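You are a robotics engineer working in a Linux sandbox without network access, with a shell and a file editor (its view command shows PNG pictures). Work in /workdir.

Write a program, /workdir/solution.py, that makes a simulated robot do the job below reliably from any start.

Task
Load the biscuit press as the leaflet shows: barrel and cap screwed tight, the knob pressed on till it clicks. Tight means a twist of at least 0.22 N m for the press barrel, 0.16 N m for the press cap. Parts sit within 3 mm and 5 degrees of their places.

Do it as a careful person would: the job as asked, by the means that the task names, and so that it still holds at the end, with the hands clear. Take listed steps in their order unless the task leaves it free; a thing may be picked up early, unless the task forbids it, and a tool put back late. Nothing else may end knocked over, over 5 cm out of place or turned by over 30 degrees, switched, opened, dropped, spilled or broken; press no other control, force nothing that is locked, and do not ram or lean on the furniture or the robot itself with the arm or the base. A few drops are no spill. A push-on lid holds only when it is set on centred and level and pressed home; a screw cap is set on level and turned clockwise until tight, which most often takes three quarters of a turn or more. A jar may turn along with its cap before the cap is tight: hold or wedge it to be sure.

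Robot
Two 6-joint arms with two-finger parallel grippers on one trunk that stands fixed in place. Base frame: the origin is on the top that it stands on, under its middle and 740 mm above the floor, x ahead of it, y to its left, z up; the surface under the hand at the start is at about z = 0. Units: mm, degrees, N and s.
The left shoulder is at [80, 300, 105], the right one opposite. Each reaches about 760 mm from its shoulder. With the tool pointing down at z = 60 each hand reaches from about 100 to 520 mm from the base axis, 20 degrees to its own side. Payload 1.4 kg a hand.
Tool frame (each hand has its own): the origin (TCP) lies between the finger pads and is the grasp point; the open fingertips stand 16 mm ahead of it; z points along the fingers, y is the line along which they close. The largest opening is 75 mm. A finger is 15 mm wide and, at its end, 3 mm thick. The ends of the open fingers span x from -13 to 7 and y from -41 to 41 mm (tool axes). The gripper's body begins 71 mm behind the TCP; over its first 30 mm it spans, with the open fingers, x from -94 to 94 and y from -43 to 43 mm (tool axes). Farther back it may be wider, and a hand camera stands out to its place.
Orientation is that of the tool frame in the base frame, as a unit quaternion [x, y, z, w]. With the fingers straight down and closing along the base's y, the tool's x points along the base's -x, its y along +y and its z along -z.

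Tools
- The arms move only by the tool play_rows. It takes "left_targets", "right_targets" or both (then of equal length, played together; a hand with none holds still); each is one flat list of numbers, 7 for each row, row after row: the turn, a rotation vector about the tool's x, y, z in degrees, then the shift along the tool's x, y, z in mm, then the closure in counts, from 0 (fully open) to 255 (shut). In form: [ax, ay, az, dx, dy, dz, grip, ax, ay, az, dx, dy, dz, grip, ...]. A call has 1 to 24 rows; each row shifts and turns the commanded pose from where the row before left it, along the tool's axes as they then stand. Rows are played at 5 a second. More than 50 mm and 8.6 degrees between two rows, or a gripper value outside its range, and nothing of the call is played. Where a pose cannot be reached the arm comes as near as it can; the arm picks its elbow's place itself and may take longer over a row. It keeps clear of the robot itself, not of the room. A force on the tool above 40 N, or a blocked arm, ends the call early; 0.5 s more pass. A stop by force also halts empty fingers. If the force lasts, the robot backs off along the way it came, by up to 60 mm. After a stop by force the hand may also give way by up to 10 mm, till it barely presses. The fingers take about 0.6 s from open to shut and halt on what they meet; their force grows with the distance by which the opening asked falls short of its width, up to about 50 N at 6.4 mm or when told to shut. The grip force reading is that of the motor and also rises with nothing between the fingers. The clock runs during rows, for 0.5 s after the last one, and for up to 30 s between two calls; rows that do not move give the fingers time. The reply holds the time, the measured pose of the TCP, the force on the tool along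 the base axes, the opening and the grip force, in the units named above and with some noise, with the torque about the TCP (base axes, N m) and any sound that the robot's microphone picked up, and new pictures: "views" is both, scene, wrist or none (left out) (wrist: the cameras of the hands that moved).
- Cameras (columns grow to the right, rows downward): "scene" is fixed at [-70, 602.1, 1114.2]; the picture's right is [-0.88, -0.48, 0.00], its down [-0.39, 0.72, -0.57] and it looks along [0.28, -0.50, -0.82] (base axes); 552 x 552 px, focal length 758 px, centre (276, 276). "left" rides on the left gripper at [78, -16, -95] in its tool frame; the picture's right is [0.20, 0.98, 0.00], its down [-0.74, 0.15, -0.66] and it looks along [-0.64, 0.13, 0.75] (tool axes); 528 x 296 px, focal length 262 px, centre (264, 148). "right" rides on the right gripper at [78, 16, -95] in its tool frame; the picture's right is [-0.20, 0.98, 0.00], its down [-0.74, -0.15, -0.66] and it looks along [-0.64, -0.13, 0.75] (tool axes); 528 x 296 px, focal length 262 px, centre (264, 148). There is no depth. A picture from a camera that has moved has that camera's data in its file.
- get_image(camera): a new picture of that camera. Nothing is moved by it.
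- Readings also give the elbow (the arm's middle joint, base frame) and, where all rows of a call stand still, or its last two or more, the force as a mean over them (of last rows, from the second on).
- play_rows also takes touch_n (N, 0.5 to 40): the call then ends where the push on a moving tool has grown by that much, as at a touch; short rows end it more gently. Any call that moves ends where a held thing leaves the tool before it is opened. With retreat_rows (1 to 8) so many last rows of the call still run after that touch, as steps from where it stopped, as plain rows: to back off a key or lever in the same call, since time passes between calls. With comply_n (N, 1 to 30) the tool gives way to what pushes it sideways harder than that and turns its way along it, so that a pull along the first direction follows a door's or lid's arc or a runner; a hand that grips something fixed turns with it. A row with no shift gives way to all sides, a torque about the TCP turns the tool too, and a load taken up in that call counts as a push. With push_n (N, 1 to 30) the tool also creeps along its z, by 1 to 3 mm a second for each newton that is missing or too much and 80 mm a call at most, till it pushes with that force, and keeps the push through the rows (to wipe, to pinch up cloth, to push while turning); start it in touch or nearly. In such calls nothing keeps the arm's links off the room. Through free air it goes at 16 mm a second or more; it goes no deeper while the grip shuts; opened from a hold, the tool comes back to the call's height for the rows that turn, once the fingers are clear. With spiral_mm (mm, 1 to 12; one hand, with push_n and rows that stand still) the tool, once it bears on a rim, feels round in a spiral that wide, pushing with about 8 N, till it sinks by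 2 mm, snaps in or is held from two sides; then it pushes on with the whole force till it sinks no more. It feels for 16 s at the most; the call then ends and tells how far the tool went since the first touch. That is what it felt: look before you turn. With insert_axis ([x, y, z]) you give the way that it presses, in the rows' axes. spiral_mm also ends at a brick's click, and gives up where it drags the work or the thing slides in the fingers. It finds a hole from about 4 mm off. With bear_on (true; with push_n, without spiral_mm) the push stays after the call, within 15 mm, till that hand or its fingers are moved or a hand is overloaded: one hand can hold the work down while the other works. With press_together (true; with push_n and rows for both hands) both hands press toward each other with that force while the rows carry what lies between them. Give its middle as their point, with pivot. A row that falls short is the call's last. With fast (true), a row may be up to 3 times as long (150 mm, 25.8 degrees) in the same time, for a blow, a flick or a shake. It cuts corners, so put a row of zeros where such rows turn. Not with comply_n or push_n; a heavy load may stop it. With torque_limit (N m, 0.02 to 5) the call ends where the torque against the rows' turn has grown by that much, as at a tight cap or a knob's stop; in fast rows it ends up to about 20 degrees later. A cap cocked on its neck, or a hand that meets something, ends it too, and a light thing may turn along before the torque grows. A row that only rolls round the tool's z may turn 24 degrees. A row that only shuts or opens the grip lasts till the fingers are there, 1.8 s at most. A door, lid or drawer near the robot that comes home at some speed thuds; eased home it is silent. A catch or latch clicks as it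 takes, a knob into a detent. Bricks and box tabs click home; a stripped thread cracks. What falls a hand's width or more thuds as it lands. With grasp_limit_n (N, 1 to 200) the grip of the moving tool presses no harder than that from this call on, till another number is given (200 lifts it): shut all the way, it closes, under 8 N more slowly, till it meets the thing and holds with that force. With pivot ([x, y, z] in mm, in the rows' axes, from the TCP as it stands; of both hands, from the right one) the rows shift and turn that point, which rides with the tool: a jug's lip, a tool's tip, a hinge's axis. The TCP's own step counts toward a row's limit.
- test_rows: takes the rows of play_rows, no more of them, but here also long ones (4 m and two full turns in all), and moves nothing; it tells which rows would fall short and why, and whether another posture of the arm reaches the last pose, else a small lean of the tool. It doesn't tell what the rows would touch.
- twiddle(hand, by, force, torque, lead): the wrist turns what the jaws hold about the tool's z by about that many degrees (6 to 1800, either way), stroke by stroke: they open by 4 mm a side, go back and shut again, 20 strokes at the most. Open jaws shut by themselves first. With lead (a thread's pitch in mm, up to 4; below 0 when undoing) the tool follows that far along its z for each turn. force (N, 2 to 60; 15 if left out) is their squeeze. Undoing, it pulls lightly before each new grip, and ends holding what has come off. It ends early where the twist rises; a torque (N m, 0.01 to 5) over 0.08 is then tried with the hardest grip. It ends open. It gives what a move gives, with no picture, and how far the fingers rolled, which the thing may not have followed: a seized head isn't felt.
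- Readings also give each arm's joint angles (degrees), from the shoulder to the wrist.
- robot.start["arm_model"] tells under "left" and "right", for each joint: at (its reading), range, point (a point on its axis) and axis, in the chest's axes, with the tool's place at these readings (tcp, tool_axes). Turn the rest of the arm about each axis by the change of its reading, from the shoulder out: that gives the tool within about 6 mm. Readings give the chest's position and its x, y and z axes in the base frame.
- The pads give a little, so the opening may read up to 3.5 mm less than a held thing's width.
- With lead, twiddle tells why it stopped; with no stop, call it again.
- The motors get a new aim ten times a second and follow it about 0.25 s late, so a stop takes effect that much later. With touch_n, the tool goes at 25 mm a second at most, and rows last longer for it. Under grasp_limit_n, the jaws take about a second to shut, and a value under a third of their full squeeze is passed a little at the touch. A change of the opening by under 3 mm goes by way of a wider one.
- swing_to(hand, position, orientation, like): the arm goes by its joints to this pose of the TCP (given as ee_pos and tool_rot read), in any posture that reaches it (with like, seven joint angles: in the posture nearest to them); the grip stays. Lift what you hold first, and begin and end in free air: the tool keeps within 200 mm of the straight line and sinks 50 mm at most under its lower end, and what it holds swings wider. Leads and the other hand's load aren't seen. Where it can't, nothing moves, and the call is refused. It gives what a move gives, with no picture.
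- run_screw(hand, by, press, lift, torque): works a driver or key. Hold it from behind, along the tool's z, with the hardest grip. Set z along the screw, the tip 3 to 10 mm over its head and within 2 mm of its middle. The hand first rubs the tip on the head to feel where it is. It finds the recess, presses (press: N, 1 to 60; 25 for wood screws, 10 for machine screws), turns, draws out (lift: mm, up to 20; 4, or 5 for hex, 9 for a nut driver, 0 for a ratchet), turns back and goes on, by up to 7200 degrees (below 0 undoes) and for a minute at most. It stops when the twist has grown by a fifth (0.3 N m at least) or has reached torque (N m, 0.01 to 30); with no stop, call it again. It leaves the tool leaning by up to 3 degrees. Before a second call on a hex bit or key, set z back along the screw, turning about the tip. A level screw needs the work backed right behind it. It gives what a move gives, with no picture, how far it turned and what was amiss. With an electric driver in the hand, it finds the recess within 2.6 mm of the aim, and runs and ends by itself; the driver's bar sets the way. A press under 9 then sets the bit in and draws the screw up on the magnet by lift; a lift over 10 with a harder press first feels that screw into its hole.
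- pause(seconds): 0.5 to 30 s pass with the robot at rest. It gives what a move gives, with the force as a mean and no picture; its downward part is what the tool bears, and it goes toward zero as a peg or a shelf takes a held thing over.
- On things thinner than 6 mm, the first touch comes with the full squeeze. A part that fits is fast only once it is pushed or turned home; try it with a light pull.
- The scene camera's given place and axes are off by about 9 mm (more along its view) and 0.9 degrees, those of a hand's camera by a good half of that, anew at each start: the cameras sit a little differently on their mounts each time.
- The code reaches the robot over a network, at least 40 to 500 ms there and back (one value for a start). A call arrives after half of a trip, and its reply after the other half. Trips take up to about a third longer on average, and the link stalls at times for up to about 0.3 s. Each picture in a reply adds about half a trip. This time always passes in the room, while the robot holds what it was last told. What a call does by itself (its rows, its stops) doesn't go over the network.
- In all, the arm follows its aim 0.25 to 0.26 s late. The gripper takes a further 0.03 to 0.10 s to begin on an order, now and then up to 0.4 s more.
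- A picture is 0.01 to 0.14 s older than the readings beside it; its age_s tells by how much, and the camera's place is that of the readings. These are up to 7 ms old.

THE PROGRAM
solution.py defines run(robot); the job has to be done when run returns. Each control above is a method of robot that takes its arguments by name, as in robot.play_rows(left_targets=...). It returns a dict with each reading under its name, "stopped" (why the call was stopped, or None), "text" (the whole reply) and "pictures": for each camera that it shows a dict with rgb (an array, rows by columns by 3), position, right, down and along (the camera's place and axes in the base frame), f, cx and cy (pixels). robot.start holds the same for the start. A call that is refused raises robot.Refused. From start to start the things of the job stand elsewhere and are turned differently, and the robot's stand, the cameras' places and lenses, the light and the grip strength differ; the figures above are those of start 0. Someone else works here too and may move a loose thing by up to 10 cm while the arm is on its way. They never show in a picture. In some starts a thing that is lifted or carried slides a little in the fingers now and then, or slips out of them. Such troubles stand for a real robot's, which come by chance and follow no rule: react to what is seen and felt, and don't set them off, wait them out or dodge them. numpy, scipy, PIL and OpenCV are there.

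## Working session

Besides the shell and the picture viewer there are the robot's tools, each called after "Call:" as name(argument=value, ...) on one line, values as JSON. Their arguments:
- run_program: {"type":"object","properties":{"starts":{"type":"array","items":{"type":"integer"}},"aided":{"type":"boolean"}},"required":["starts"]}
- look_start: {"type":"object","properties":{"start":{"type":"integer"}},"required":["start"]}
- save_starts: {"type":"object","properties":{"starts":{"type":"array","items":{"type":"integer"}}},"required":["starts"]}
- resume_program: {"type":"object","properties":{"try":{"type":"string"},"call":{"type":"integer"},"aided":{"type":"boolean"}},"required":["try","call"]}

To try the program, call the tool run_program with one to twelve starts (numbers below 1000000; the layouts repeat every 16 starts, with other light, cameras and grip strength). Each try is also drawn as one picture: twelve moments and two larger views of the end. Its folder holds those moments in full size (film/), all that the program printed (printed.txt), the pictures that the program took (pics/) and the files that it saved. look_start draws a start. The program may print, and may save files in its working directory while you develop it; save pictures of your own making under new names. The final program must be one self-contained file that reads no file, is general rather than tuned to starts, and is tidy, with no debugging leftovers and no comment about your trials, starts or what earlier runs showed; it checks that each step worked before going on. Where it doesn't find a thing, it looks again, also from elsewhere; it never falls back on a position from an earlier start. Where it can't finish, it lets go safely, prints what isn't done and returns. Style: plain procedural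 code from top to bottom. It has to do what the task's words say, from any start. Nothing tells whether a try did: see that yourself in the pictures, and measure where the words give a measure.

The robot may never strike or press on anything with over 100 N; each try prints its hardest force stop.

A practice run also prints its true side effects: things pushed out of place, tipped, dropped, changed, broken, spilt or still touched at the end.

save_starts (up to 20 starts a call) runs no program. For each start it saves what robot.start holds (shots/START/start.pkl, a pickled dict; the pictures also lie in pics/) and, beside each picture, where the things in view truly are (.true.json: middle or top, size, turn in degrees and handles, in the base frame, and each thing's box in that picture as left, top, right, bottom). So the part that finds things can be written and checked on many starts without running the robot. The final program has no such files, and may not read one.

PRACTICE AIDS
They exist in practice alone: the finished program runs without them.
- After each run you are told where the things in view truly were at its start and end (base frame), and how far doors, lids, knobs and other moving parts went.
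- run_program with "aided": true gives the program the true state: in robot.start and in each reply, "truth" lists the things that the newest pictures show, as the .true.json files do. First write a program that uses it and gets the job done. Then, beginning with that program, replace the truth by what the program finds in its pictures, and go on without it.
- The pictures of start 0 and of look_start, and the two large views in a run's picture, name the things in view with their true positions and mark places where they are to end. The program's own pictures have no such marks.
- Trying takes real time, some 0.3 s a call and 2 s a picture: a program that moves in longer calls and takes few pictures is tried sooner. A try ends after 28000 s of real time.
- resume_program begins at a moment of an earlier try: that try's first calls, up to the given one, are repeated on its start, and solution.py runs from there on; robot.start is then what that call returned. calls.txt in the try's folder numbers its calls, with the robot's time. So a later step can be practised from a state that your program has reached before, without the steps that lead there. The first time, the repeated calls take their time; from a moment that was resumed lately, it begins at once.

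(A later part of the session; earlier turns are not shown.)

View /tmp/m.png

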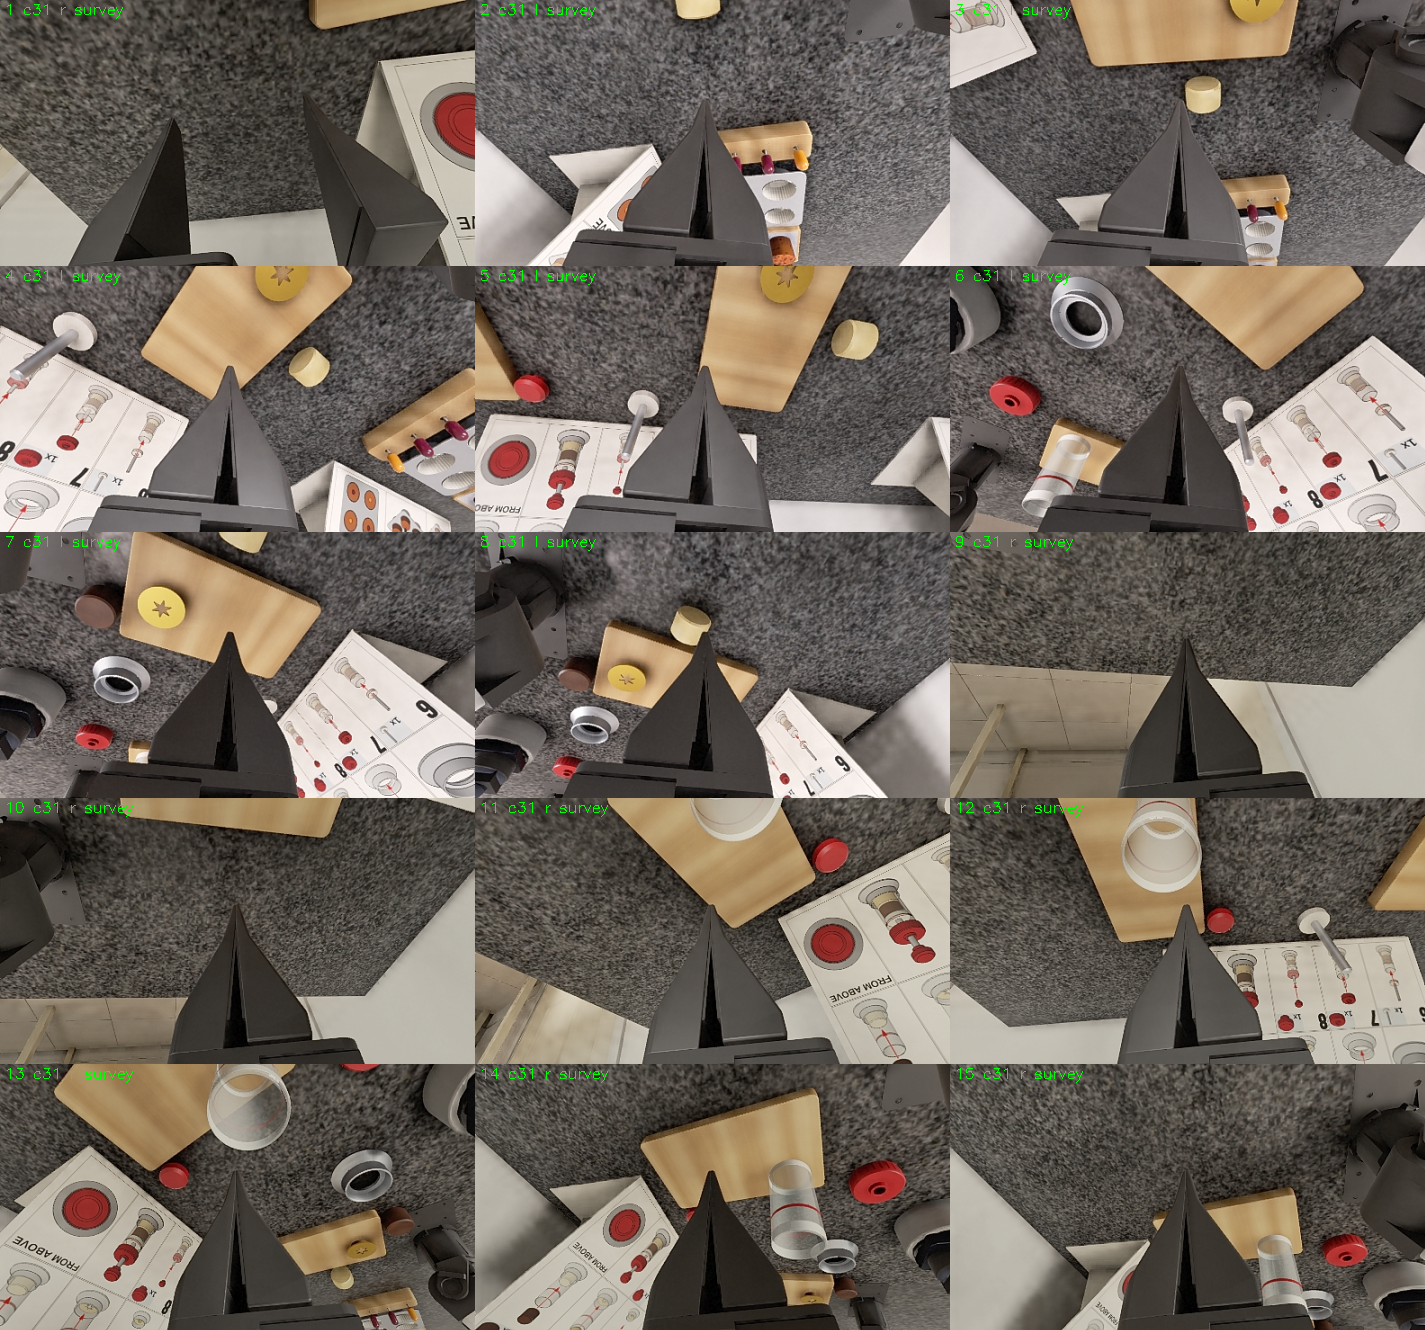

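```bash
cd /workdir; ls; ls src dev runs; wc -l src/*.py dev/*.py
```

```text
dev
pics
runs
shots
solution.py
src
start0
dev:
__pycache__
build.py
cover.py
devhead.py
e1.py
e2.py
e3.py
exp_common.py
fit0.py
fit1.py
fit2.py
fit3.py
kin.py
kin0.py
lib.py
mont.py
ortho.py
rec.py
tab0.py
vw.py

runs:
002_start11
003_start3
004_start3
004_start4
004_start8
005_start3
006_start3
007_start16
007_start17
007_start18
007_start20
007_start21
007_start22
007_start23
007_start24
008_start25
008_start26
008_start27
008_start28
008_start29
008_start30
008_start31

src:
10_arm.py
20_move.py
30_table.py
35_tmp.py
  174 src/10_arm.py
   71 src/20_move.py
  256 src/30_table.py
    4 src/35_tmp.py
    8 dev/build.py
   39 dev/cover.py
   16 dev/devhead.py
   13 dev/e1.py
   43 dev/e2.py
    2 dev/e3.py
   30 dev/exp_common.py
   31 dev/fit0.py
   34 dev/fit1.py
   28 dev/fit2.py
   34 dev/fit3.py
   50 dev/kin.py
   21 dev/kin0.py
  505 dev/lib.py
   21 dev/mont.py
   22 dev/ortho.py
   21 dev/rec.py
   97 dev/tab0.py
   14 dev/vw.py
 1534 total
```

```bash
cd /workdir; cat src/10_arm.py src/20_move.py
```

```text
"""Load the biscuit press.

The hand cameras are calibrated on the speckle of the table top. The parts are
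found by fitting their round shapes to the pictures, stood upright where need
be, and put together in the leaflet's order, each step checked by eye or feel.
"""
import cv2
import numpy as np
from scipy.spatial.transform import Rotation

HANDS = ("left", "right")
SIDE = {"left": 1.0, "right": -1.0}
OTHER = {"left": "right", "right": "left"}
UP = np.array([0.0, 0.0, 1.0])
DOWN = np.diag([-1.0, 1.0, -1.0])

S = {}  # all that the program knows: the robot, its calibration, the things


class Trouble(Exception):
    """A step did not work out."""


# ---------------------------------------------------------------- geometry

def rot(degrees):
    return cv2.Rodrigues(np.radians(np.asarray(degrees, float)))[0]


def rotvec(matrix):
    return Rotation.from_matrix(matrix).as_rotvec(degrees=True)


def norm(v):
    return float(np.linalg.norm(v))


def unit(v):
    return np.asarray(v, float) / max(norm(v), 1e-9)


def angle(a, b):
    return float(np.degrees(np.arccos(np.clip(unit(a) @ unit(b), -1, 1))))


def turn_onto(a, b):
    """The shortest turn that takes direction a to direction b."""
    return rot(unit(np.cross(a, b)) * angle(a, b))


def level(bearing):
    return np.array([np.cos(np.radians(bearing)), np.sin(np.radians(bearing)), 0.0])


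def bearing_of(v):
    return float(np.degrees(np.arctan2(v[1], v[0])))


def across(axis):
    """Two directions square to an axis and to each other."""
    a = unit(np.cross(axis, UP if abs(axis[2]) < 0.9 else [1.0, 0.0, 0.0]))
    return a, np.cross(axis, a)


def facing(bearing, lean=0.0, bank=0.0):
    """Fingers down, the camera looking along a bearing; lean raises its gaze."""
    return rot([0, 0, bearing]) @ rot([bank, 0, 0]) @ rot([0, -lean, 0]) @ DOWN


# -------------------------------------------------------------- kinematics

JOINT_LOW = np.array([-148.0, -88.0, 2.0, -88.0, 2.0, -118.0])
JOINT_HIGH = np.array([173.0, 118.0, 175.0, 88.0, 178.0, 118.0])
JOINT_ZERO = np.array([0.0, 0.0, 90.0, 90.0, 90.0, 0.0])
JOINT_POINTS = np.array([[0, 0, 0], [20, 0, 105], [20, 0, 369], [265, 0, 429],
                         [265, 0, 355], [265, 0, 355]], float)
TCP_AT_ZERO = np.array([221.0, 0.0, 188.7])
WRIST_IN_TOOL = np.array([-44.0, 0.0, -166.3])

# How an arm differs from its readings: joint offsets (6), the camera's shift (3)
# and turn (3) on its mount, the give of the joints under weight (3), and the
# tilt (2) and shift (3) of the arm's foot.
ERROR_MEAN = np.array([0] * 12 + [0.35, 0, 0.9, 0, -0.8, 0, 0, -2.0])
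ERROR_SPREAD = np.array([2, 0.7, 0.8, 2.5, 0.8, 3.5, 4, 4, 4, 0.35, 0.35, 0.35,
                         0.15, 0.25, 0.2, 0.1, 0.7, 0.7, 0.7, 2.0])
PLAY_SPREAD = np.array([0.1, 0.06, 0.06, 0.12, 0.12, 0.12])


def foot(hand):
    return np.array([60.0, 300.0 * SIDE[hand], 0.0])


def forward(hand, q):
    """The tool's pose at these joint angles, and each joint's place and axis."""
    s = SIDE[hand]
    axes = np.array([[0, 0, -s], [0, 1, 0], [0, 1, 0], [0, 1, 0], [s, 0, 0], [0, 0, s]], float)
    R, t, joints = np.eye(3), foot(hand), []
    for point, axis, turn in zip(JOINT_POINTS, axes, q - JOINT_ZERO):
        joints.append((R @ point + t, R @ axis))
        step = rot(axis * turn)
        t, R = t + R @ (point - step @ point), R @ step
    return R @ TCP_AT_ZERO + t, R @ DOWN, joints


def inverse(hand, p, R):
    """The joint angles for a tool pose, or None where it is out of reach."""
    wrist = p + R @ WRIST_IN_TOOL - foot(hand) - JOINT_POINTS[1, 2] * UP
    yaw = bearing_of(wrist)
    local = rot([0, 0, -yaw]) @ R
    pitch = np.arctan2(-local[0, 2], -local[2, 2])
    side = np.degrees(np.arcsin(np.clip(local[1, 2], -1, 1)))
    rest = (rot([0, np.degrees(pitch), 0]) @ rot([side, 0, 0])).T @ local @ DOWN
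    out = np.hypot(wrist[0], wrist[1]) - 20 + 74 * np.sin(pitch)
    high = wrist[2] + 74 * np.cos(pitch)
    upper, fore = 264.0, np.hypot(245, 60)
    cosine = (out ** 2 + high ** 2 - upper ** 2 - fore ** 2) / (2 * upper * fore)
    if abs(cosine) > 0.97:
        return None
    bend = np.arccos(cosine)
    shoulder = np.degrees(np.arctan2(out, high) - np.arctan2(fore * np.sin(bend), upper + fore * cosine))
    elbow = np.degrees(bend - np.arctan2(245, 60)) + 90
    s = SIDE[hand]
    return np.array([-s * yaw, shoulder, elbow, np.degrees(pitch) - shoulder - elbow + 180,
                     90 + s * side, s * bearing_of(rest[:, 0])])


def joint_errors(hand, q, error):
    p, R, joints = forward(hand, q)
    weight = p + R @ [-40, 0, -110]
    load = np.array([((weight - at)[0] * axis[1] - (weight - at)[1] * axis[0]) / 300 for at, axis in joints])
    give = np.r_[0, error[12:15], 0.2, 0] * load + np.array([0, 0, 0, 0.1, 0.12, 0.05]) * np.tanh(load / 0.02)
    return error[:6] + give


def true_pose(hand, p, R, q, error, play):
    """Where the tool truly is when it reads (p, R) at joint angles q."""
    p0, R0, _ = forward(hand, q)
    p1, R1, _ = forward(hand, q + joint_errors(hand, q, error) + play)
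    tilt = rot([error[15], error[16], 0])
    p1 = p1 + R1 @ R0.T @ (p - p0)
    return foot(hand) + tilt @ (p1 - foot(hand)) + error[17:20], tilt @ R1 @ R0.T @ R


def joints_for(hand, p, R):
    """The joint readings at which the tool truly has this pose, or None."""
    error = S["error"][hand]
    tilt = rot([error[15], error[16], 0])
    q = inverse(hand, foot(hand) + tilt.T @ (p - error[17:20] - foot(hand)), tilt.T @ R)
    if q is None:
        return None
    return q - joint_errors(hand, q - error[:6], error) - S["play"][hand]


def joint_room(q):
    """Degrees to the nearest end of a joint's range."""
    return -99.0 if q is None else float(min((q - JOINT_LOW).min(), (JOINT_HIGH - q).min()))


def read_joints(hand):
    return np.delete(np.array(S["read"][hand + "_joint angles"], float), 2)


def read_pose(hand):
    read = S["read"]
    return np.array(read[hand + "_ee_pos"], float), Rotation.from_quat(read[hand + "_tool_rot"]).as_matrix()


def tool(hand):
    """The tool's true pose now."""
    return true_pose(hand, *read_pose(hand), read_joints(hand), S["error"][hand], S["play"][hand])


def opening(hand):
    return float(S["read"][hand + "_width"])


# ------------------------------------------------------------------ motion

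def call(name, **arguments):
    reply = getattr(S["robot"], name)(**arguments)
    S["read"].update({k: v for k, v in reply.items() if k != "pictures"})
    return reply


def counts(width):
    return float(np.clip(255 * (1 - width / 75), 0, 255))


def rows_through(hand, poses, step):
    """Rows that lead the aim through these poses (as read), in even steps."""
    rows, (p0, R0) = [], S["aim"][hand]
    for p1, R1 in poses:
        turn = rotvec(R0.T @ R1)
        n = int(max(1, np.ceil(norm(turn) / 8), np.ceil(norm(p1 - p0) / step)))
        for i in range(n):
            shift = (R0 @ rot(turn * i / n)).T @ (p1 - p0) / n
            rows.append([*(turn / n), *shift, S["grip"][hand]])
        p0, R0 = p1, R1
    S["aim"][hand] = (p0, R0)
    return rows


def still(hand, n=1):
    return [[0.0] * 6 + [S["grip"][hand]]] * n


def play(rows, **options):
    """Play rows for one hand or both; the reply of the last call."""
    n = max(len(r) for r in rows.values())
    rows = {hand: r + still(hand, n - len(r)) for hand, r in rows.items()}
    for i in range(0, n, 24):
        targets = {hand + "_targets": [float(x) for row in r[i:i + 24] for x in row] for hand, r in rows.items()}
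        reply = call("play_rows", **targets, **options)
        if reply["stopped"]:
            for hand in rows:
                S["aim"][hand] = read_pose(hand)
            break
    return reply


def as_read(hand, p, R):
    q = joints_for(hand, p, R)
    if joint_room(q) < -3:
        raise Trouble("a pose is out of the %s arm's reach" % hand)
    return forward(hand, q)[:2]


def move(hand, p, R, step=25.0, **options):
    """Move the tool in a straight line to a true pose."""
    return play({hand: rows_through(hand, [as_read(hand, p, R)], step)}, **options)


def settle(hand, p, R, within=0.6, tries=4):
    """Take out what the soft joints leave short of a pose in free air."""
    for _ in range(tries):
        p0, R0 = tool(hand)
        if norm(p - p0) < within and norm(rotvec(R0.T @ R)) < within:
            return
        S["aim"][hand] = read_pose(hand)
        move(hand, p, R)


def set_jaws(hand, width, **options):
    S["grip"][hand] = counts(width)
    return play({hand: still(hand)}, **options)
```

```bash
cd /workdir; cat src/30_table.py src/35_tmp.py; cat dev/build.py dev/devhead.py dev/rec.py dev/exp_common.py dev/e2.py dev/vw.py
```

```text
# ------------------------------------------- locating the cameras on the table

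MAP_ORIGIN = np.array([-40.0, -640.0])
MAP_SHAPE = (720, 1280)  # a cell a millimetre; rows along x, columns along y
PATCH = 14


def picture_pose(picture):
    axes = np.array([picture["right"], picture["down"], picture["along"]], float).T
    return np.array(picture["position"], float), Rotation.from_matrix(axes).as_matrix()


def mount(hand, error):
    """The camera's true place and axes in the tool's frame."""
    c, R = S["mount"][hand]
    return c + error[6:9], rot(error[9:12]) @ R


def new_view(hand, picture):
    c, R = picture_pose(picture)
    mount_c, mount_R = S["mount"][hand]
    tool_R = R @ mount_R.T
    view = {"hand": hand, "rgb": np.asarray(picture["rgb"])[:, :, :3], "q": read_joints(hand),
            "read": (c - tool_R @ mount_c, tool_R), "opening": opening(hand), "play": np.zeros(6),
            "K": np.array([[picture["f"], 0, picture["cx"] - 0.5],
                           [0, picture["f"], picture["cy"] - 0.5], [0, 0, 1]])}
    place_view(view)
    return view


def camera_pose(view, error, play):
    p, R = true_pose(view["hand"], *view["read"], view["q"], error, play)
    mount_c, mount_R = mount(view["hand"], error)
    return p + R @ mount_c, R @ mount_R, p, R


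def place_view(view):
    view["c"], view["R"], view["p"], view["tool"] = camera_pose(view, S["error"][view["hand"]], view["play"])


def pose_slopes(view):
    """How the camera shifts and turns with each of the arm's errors and plays."""
    x = np.r_[S["error"][view["hand"]], view["play"]]
    slopes = []
    for nudge in np.eye(len(x)) * 0.01:
        c, R, _, _ = camera_pose(view, (x + nudge)[:-6], (x + nudge)[-6:])
        D = R @ view["R"].T
        slopes.append(np.r_[c - view["c"], D[2, 1], D[0, 2], D[1, 0]] / 0.01)
    return np.array(slopes).T


def project(view, points):
    local = (points - view["c"]) @ view["R"]
    depth = np.maximum(local[..., 2:], 1.0)
    return local[..., :2] / depth * view["K"][0, 0] + view["K"][:2, 2]


def rays(view, pixels):
    """Directions through pixels, in the camera's axes."""
    flat = (np.asarray(pixels, float) - view["K"][:2, 2]) / view["K"][0, 0]
    return np.concatenate([flat, np.ones_like(flat[..., :1])], -1)


def table_warp(view, corner, cell=1.0, z=0.0):
    """The homography from map cells (column, row) at height z to pixels."""
    c = view["c"]
    return view["K"] @ view["R"].T @ np.array([[0, cell, corner[0] - c[0]], [cell, 0, corner[1] - c[1]],
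                                               [0, 0, z - c[2]]])


def speckle_mask(view):
    """Pixels that show the grey, speckled table top."""
    rgb = view["rgb"].astype(np.float32)
    grey = np.log(rgb.mean(2) + 8)
    soft = cv2.GaussianBlur(rgb, (0, 0), 1.5)
    colour = (soft.max(2) - soft.min(2)) / (soft.max(2) + 15)
    fine = cv2.GaussianBlur(grey, (0, 0), 0.9) - cv2.GaussianBlur(grey, (0, 0), 2.5)
    grain = cv2.medianBlur(np.clip(np.abs(fine) * 2000, 0, 255).astype(np.uint8), 9)
    mask = (colour < 0.28) & (soft.mean(2) < 165) & (grain > 14) & ~finger_mask(view)
    return grey, cv2.morphologyEx(mask.astype(np.uint8), cv2.MORPH_OPEN, np.ones((11, 11), np.uint8))


def flatten(view):
    """The table's speckle as seen from straight above, and how well it was seen."""
    if "speckle" not in view:
        view["speckle"] = speckle_mask(view)
    grey, mask = view["speckle"]
    c, flags = view["c"], cv2.WARP_INVERSE_MAP
    H = table_warp(view, MAP_ORIGIN)
    x = (MAP_ORIGIN[0] + np.arange(MAP_SHAPE[0], dtype=np.float32) - np.float32(c[0]))[:, None]
    y = (MAP_ORIGIN[1] + np.arange(MAP_SHAPE[1], dtype=np.float32) - np.float32(c[1]))[None]
    ahead = x * view["R"][0, 2] + y * view["R"][1, 2] > c[2] * view["R"][2, 2]
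    coarse = (x * x + y * y + np.float32(c[2] ** 2)) / np.float32(c[2] * view["K"][0, 0])
    seen = cv2.warpPerspective(mask, H, MAP_SHAPE[::-1], flags=flags | cv2.INTER_NEAREST) * (ahead & (coarse < 3.6))
    texture, weight = np.zeros(MAP_SHAPE, np.float32), np.zeros(MAP_SHAPE, np.float32)
    left, top, w, h = cv2.boundingRect(seen.astype(np.uint8))
    if min(w, h) > 2 * PATCH:
        box = np.s_[top:top + h, left:left + w]
        m = seen[box].astype(np.float32)
        g = cv2.warpPerspective(grey, H @ [[1, 0, left], [0, 1, top], [0, 0, 1.0]], (w, h),
                                flags=flags | cv2.INTER_LINEAR, borderMode=cv2.BORDER_REPLICATE)
        band = (masked_blur(g, m, 1.0) - masked_blur(g, m, 4.0)) * m
        texture[box] = np.clip(band / (np.sqrt(masked_blur(band * band, m, 8.0)) + 1e-3), -2.5, 2.5)
        weight[box] = m / (0.5 + coarse[box] ** 2)
    return texture, weight


def masked_blur(image, mask, sigma):
    return cv2.GaussianBlur(image * mask, (0, 0), sigma) / (cv2.GaussianBlur(mask, (0, 0), sigma) + 1e-3)


def peak_offset(a, b, c):
    return 0.5 * (a - c) / min(a - 2 * b + c, -1e-6)


def match_speckle(first, second, reach):
    """Places (x, y) of the same patches of speckle in two flattened pictures."""
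    both = cv2.blur(((first[1] > 0) & (second[1] > 0)).astype(np.float32), (2 * PATCH + 1,) * 2) > 0.85
    edge, step = PATCH + reach, int(np.clip(np.sqrt(both.sum() / 120), 10, 30))
    pairs = []
    for i, j in np.argwhere(both[edge:-edge:step, edge:-edge:step]) * step + edge:
        patch = first[0][i - PATCH:i + PATCH + 1, j - PATCH:j + PATCH + 1]
        fit = cv2.matchTemplate(second[0][i - edge:i + edge + 1, j - edge:j + edge + 1], patch, cv2.TM_CCORR_NORMED)
        _, best, _, (u, v) = cv2.minMaxLoc(fit)
        if best > 0.45 and 0 < u < 2 * reach and 0 < v < 2 * reach:
            pairs.append((i, j, i + v - reach + peak_offset(*fit[v - 1:v + 2, u]),
                          j + u - reach + peak_offset(*fit[v, u - 1:u + 2])))
    if len(pairs) < 8:
        return None
    pairs = np.array(pairs, float)
    _, agree = cv2.findHomography(pairs[:, :2], pairs[:, 2:], cv2.RANSAC, 1.5)
    if agree is None or agree.sum() < 8:
        return None
    pairs = pairs[agree.ravel() > 0]
    return pairs[:, :2] + MAP_ORIGIN, pairs[:, 2:] + MAP_ORIGIN


def table_rays(view, places):
    return (np.c_[places, np.zeros(len(places))] - view["c"]) @ view["R"]


def table_hits(view, directions):
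    """Where rays meet the table, and how that moves with the camera's pose."""
    d = directions @ view["R"].T
    d = d * (-view["c"][2] / d[:, 2:])
    shift = np.concatenate([np.tile(np.eye(2), (len(d), 1, 1)), -d[:, :2, None] / d[:, 2:, None]], 2)
    turn = shift @ np.stack([np.cross(e, d) for e in np.eye(3)], 2)
    return view["c"][:2] + d[:, :2], np.concatenate([shift, turn], 2)


def adjust_arms(views, matches):
    """Fit both arms' errors so that all views agree on the table's speckle."""
    n = len(ERROR_MEAN)
    spread = np.r_[ERROR_SPREAD, ERROR_SPREAD, np.tile(PLAY_SPREAD, len(views))]
    mean = np.r_[ERROR_MEAN, ERROR_MEAN, np.zeros(6 * len(views))]
    columns = [np.r_[HANDS.index(v["hand"]) * n + np.arange(n), 2 * n + 6 * k + np.arange(6)]
               for k, v in enumerate(views)]
    for width in (8.0, 3.0, 1.0, 0.4, 0.3):
        x = np.concatenate([S["error"][hand] for hand in HANDS] + [v["play"] for v in views])
        H, g = np.diag(spread ** -2.0), (x - mean) / spread ** 2
        slopes = [pose_slopes(v) for v in views]
        for a, b, rays_a, rays_b in matches:
            (hit_a, Ja), (hit_b, Jb) = table_hits(views[a], rays_a), table_hits(views[b], rays_b)
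            miss = hit_a - hit_b
            J = np.concatenate([Ja, -Jb], 2)
            J[:, :, [2, 8]] -= miss[:, :, None] / (views[a]["c"][2] + views[b]["c"][2])
            weight = 1 / (width ** 2 + (miss ** 2).sum(1))
            chain = np.zeros((12, len(x)))
            chain[:6, columns[a]], chain[6:, columns[b]] = slopes[a], slopes[b]
            H += chain.T @ np.einsum("n,nai,naj->ij", weight, J, J) @ chain
            g += chain.T @ np.einsum("n,nai,na->i", weight, J, miss)
        x = x - np.linalg.solve(H, g)
        for k, hand in enumerate(HANDS):
            S["error"][hand] = x[k * n:(k + 1) * n]
        for view, column in zip(views, columns):
            view["play"] = x[column[-6:]]
            place_view(view)
    doubt = np.linalg.inv(H)
    S["doubt"] = {hand: doubt[k * n:(k + 1) * n, k * n:(k + 1) * n] for k, hand in enumerate(HANDS)}


def calibrate(views):
    """Calibrate the arms on overlapping views, and map the table's speckle."""
    for reach, partners in ((45, 3), (20, 5), (4, 8)):
        flat = [flatten(v) for v in views]
        seen = np.array([(w[::4, ::4] > 0).ravel() for _, w in flat], np.float32)
        shared = seen @ seen.T * 16 * (1 - np.eye(len(views)))
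        pairs = {tuple(sorted((a, int(b)))) for a in range(len(views))
                 for b in np.argsort(-shared[a])[:partners] if shared[a, b] > 5000}
        matches = []
        for a, b in sorted(pairs):
            found = match_speckle(flat[a], flat[b], reach)
            if found:
                matches.append((a, b, table_rays(views[a], found[0]), table_rays(views[b], found[1])))
        adjust_arms(views, matches)
    S["map"] = [np.zeros(MAP_SHAPE, np.float32), np.zeros(MAP_SHAPE, np.float32)]
    for view in views:
        add_to_map(view)
    return sum(views[a]["hand"] != views[b]["hand"] for a, b, _, _ in matches)


def add_to_map(view):
    texture, weight = flatten(view)
    total = S["map"][1] + weight
    S["map"] = [(S["map"][0] * S["map"][1] + texture * weight) / np.maximum(total, 1e-6), total]


def locate_view(view):
    """Correct a view's pose, and with it the arm's calibration, on the mapped speckle."""
    hand, n = view["hand"], len(ERROR_MEAN)
    flat = flatten(view)
    found = match_speckle(flat, S["map"], 6) or match_speckle(flat, S["map"], 20)
    view["located"] = 0 if found is None else len(found[0])
    if found is None:
        view["play"] = S["play"][hand].copy()
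        place_view(view)
        return
    directions = table_rays(view, found[0])
    before = np.r_[S["error"][hand], np.zeros(6)]
    prior = np.diag(np.r_[np.zeros(n), (1.5 * PLAY_SPREAD) ** -2])
    prior[:n, :n] = np.linalg.inv(S["doubt"][hand])
    slopes = pose_slopes(view)
    for width in (2.0, 0.6, 0.4):
        x = np.r_[S["error"][hand], view["play"]]
        hit, J = table_hits(view, directions)
        miss, J = hit - found[1], J @ slopes
        weight = 1 / (width ** 2 + (miss ** 2).sum(1))
        H = prior + np.einsum("n,nai,naj->ij", weight, J, J)
        x = x - np.linalg.solve(H, prior @ (x - before) + np.einsum("n,nai,na->i", weight, J, miss))
        S["error"][hand], view["play"] = x[:n], x[n:]
        place_view(view)
    S["doubt"][hand] = np.linalg.inv(H)[:n, :n]
    S["play"][hand] = view["play"].copy()
    if view["located"] > 25:
        add_to_map(view)


def look(hand):
    """A new picture from a hand's camera, with the camera's true pose."""
    view = new_view(hand, S["robot"].get_image(camera=hand)["pictures"][hand])
    if "map" in S:
        locate_view(view)
    return view


def begin(robot):
    S.clear()
    S.update(robot=robot, read=dict(robot.start), mount={}, aim={},
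             grip={hand: 0.0 for hand in HANDS}, play={hand: np.zeros(6) for hand in HANDS},
             error={hand: ERROR_MEAN.copy() for hand in HANDS})
    for hand in HANDS:
        c, R = picture_pose(robot.start["pictures"][hand])
        p, tool_R = S["aim"][hand] = read_pose(hand)
        S["mount"][hand] = (tool_R.T @ (c - p), tool_R.T @ R)


def finger_mask(view):
    return np.zeros(view["rgb"].shape[:2], bool)
"""build.py [experiment.py] : join src/*.py (+ an experiment that redefines run) into solution.py; always also dev/lib.py"""
import sys,glob
code=''.join(open(f).read() for f in sorted(glob.glob('/workdir/src/*.py')))
open('/workdir/dev/lib.py','w').write(code)
if len(sys.argv)>1 and sys.argv[1]=='lib': sys.exit()
if len(sys.argv)>1:
    code+='\n\n'+open('/workdir/dev/devhead.py').read()+''.join('\n'+open(a).read() for a in sys.argv[1:])
open('/workdir/solution.py','w').write(code)
import sys, time, pickle
sys.path.insert(0,'/workdir/dev')
from rec import Rec
np.set_printoptions(precision=2,suppress=True,linewidth=200)
_log=None
def log(*a):
    global _log
    if _log is None: _log=open('dev.txt','w')
    print(f"[{getattr(S.get('robot'),'n',0)}]",*a,file=_log,flush=True)
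_views=None
def keep(view,tag=''):
    global _views
    if _views is None: _views=open('views.pkl','wb')
    v={k:view[k] for k in ('hand','rgb','q','read','opening','play','K','c','R','p','tool','located') if k in view}
    v['tag']=tag; v['call']=S['robot'].n; v['truth']=S['read'].get('truth')
    pickle.dump(v,_views); _views.flush()
import pickle, atexit
class Rec:
    """Robot proxy that records every call and reply."""
    def __init__(s, robot):
        s.r=robot; s.start=robot.start; s.Refused=robot.Refused; s.f=open('log.pkl','wb')
        pickle.dump(('start',{},robot.start),s.f); s.n=0
    def __getattr__(s,name):
        fn=getattr(s.r,name)
        def call(**k):
            try: r=fn(**k)
            except s.Refused as e:
                pickle.dump((name,k,{'refused':str(e)}),s.f); s.f.flush(); raise
            s.n+=1
            pickle.dump((name,k,r),s.f); s.f.flush(); return r
        return call
def load(path):
    out=[]
    with open(path,'rb') as f:
        while True:
            try: out.append(pickle.load(f))
            except EOFError: return out
SURVEY=[(230,370,70),(250,250,70),(230,190,25),(210,130,-5),(210,130,-65),(230,280,-80),(230,400,-80)]
def hover(hand,p,bearing):
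    az=bearing_of(p-foot(hand))
    for lean in range(0,60,2):
        R=rot([0,0,az])@rot([0,-lean,0])@rot([0,0,bearing-az])@DOWN
        if joint_room(joints_for(hand,p,R))>=3: return p,R
def jmove(hand,p,R):
    q0=read_joints(hand);q1=joints_for(hand,p,R)
    assert joint_room(q1)>-1,q1
    n=int(np.ceil(np.abs(q1-q0).max()/5))
    S['aim'][hand]=read_pose(hand)
    return play({hand:rows_through(hand,[forward(hand,q0+(q1-q0)*(i+1)/n)[:2] for i in range(n)],45)+still(hand)})
def survey0():
    views=[new_view(h,S['robot'].start['pictures'][h]) for h in HANDS]
    rows={}
    for h in HANDS:
        p,R=tool(h)
        rows[h]=rows_through(h,[as_read(h,np.r_[p[:2],140],facing(0,3)),as_read(h,np.r_[p[0]-5,p[1],180],facing(0,13)),as_read(h,*hover(h,np.array([300,p[1],180]),0))],25)
    play(rows)
    for h in HANDS:
        s=SIDE[h]
        set_jaws(h,0)
        for x,y,b in SURVEY:
            jmove(h,*hover(h,np.array([x,s*y,180.]),s*b)); views.append(look(h))
    t=time.time();n=calibrate(views);log('calib',n,time.time()-t)
    for h in HANDS: log(h,S['error'][h],'\n   sd',np.sqrt(np.diag(S['doubt'][h])))
    for v in views: keep(v,'survey')
    return views
def snap(h,tag=''):
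    t=time.time();v=look(h);keep(v,tag);log('snap',h,tag,v['located'],v['play'],round(time.time()-t,2));return v
def rep(tag,h):
    r=S['read'];log(tag,h,tool(h)[0],'w',r[h+'_width'],'gf',r[h+'_gripper_force'],'F',r[h+'_wrist_force'],r['stopped'],[l for l in r['text'].split('\n') if not l.startswith(('left_','right_','chest','time_s','left joints','right joints'))])
def viewer(o):
    s=SIDE[o]
    set_jaws(o,75); jmove(o,np.array([250,s*110,215.]),facing(-s*55,42))
def show(h,name):
    o=OTHER[h];s=SIDE[h]
    jmove(h,*hover(h,np.array([300,s*200,200.]),-s*30))
    viewer(o)
    for p,R in ((np.array([315,s*5,215.]),facing(-s*40,25)),(np.array([315,s*5,225.]),facing(-s*55,60)),(np.array([330,s*5,225.]),facing(-s*60,100)),(np.array([315,s*5,215.]),facing(-s*40,25)@rot([0,0,s*75]))):
        if joint_room(joints_for(h,p,R))<0: log('skip');continue
        jmove(h,p,R); rep('show',h); snap(h,name+'self'); snap(o,name)
    jmove(h,*hover(h,np.array([300,s*200,200.]),-s*30))
    jmove(o,*hover(o,np.array([230,-s*380,180.]),0))
def pick(h,name,p,b,w=75):
    p=np.array(p,float);R=facing(b)
    set_jaws(h,w)
    jmove(h,*hover(h,np.r_[p[:2],175],b)); snap(h,name+'far')
    up=np.r_[p[:2],min(p[2]+60,145)]
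    move(h,up,R);settle(h,up,R);snap(h,name+'near')
    move(h,p,R,touch_n=10);rep('down',h);settle(h,p,R);snap(h,name+'at')
    set_jaws(h,0,grasp_limit_n=25);rep('shut',h);snap(h,name+'shut')
    move(h,up,R);move(h,*hover(h,np.r_[p[:2],200],b));rep('up',h)
    show(h,name)
    jmove(h,*hover(h,np.r_[p[:2],200],b));move(h,up,R);settle(h,up,R)
    move(h,p-[0,0,3],R,touch_n=4);rep('place',h)
    set_jaws(h,w);move(h,up,R);move(h,*hover(h,np.r_[p[:2],180],b))
def run(robot):
    begin(Rec(robot)); survey0()
    set_jaws('left',75); viewer('right')
    for w in (75,0):
        set_jaws('left',w)
        for b in (-125,-35,55):
            jmove('left',*hover('left',np.array([345,30,165.]),b)); snap('left','self'); snap('right',f'finger{b}')
    jmove('left',*hover('left',np.array([300,200,190.]),0))
    jmove('right',*hover('right',np.array([230,-380,180.]),0))
    pick('left','knob',(220,303,21),90,60)
    pick('left','ring',(243,10,28),-60,75)
    pick('left','cocoa',(100,178,22),-70,60)
    jmove('left',*hover('left',np.array([230,380,180.]),0))
    pick('right','cap',(246,-251,20),90,75)
    pick('right','plunger',(233,-136,100),40,40)
    pick('right','barrel',(354,-27,90),45,75)
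import sys,glob,numpy as np,cv2
from rec import load
from mont import montage
def rundir(r):
    return sorted(glob.glob(f'/workdir/runs/*{r}'))[-1]
def views(run): return load(rundir(run)+'/views.pkl')
def gam(im,g=0.7): return (255*(im/255.)**g).astype(np.uint8)
if __name__=='__main__':
    V=views(sys.argv[1])
    if len(sys.argv)==2:
        print(' '.join(f"{i}:{v['hand'][0]}:{v['tag']}" for i,v in enumerate(V)));sys.exit()
    idx=[i%len(V) for i in eval(sys.argv[2])]; cols=int(sys.argv[3]) if len(sys.argv)>3 else 3
    sc=float(sys.argv[4]) if len(sys.argv)>4 else 1
    montage([gam(V[i]['rgb']) for i in idx],cols,'/tmp/m.png',[f"{i} c{V[i]['call']} {V[i]['hand'][0]} {V[i]['tag']}" for i in idx],sc)
```

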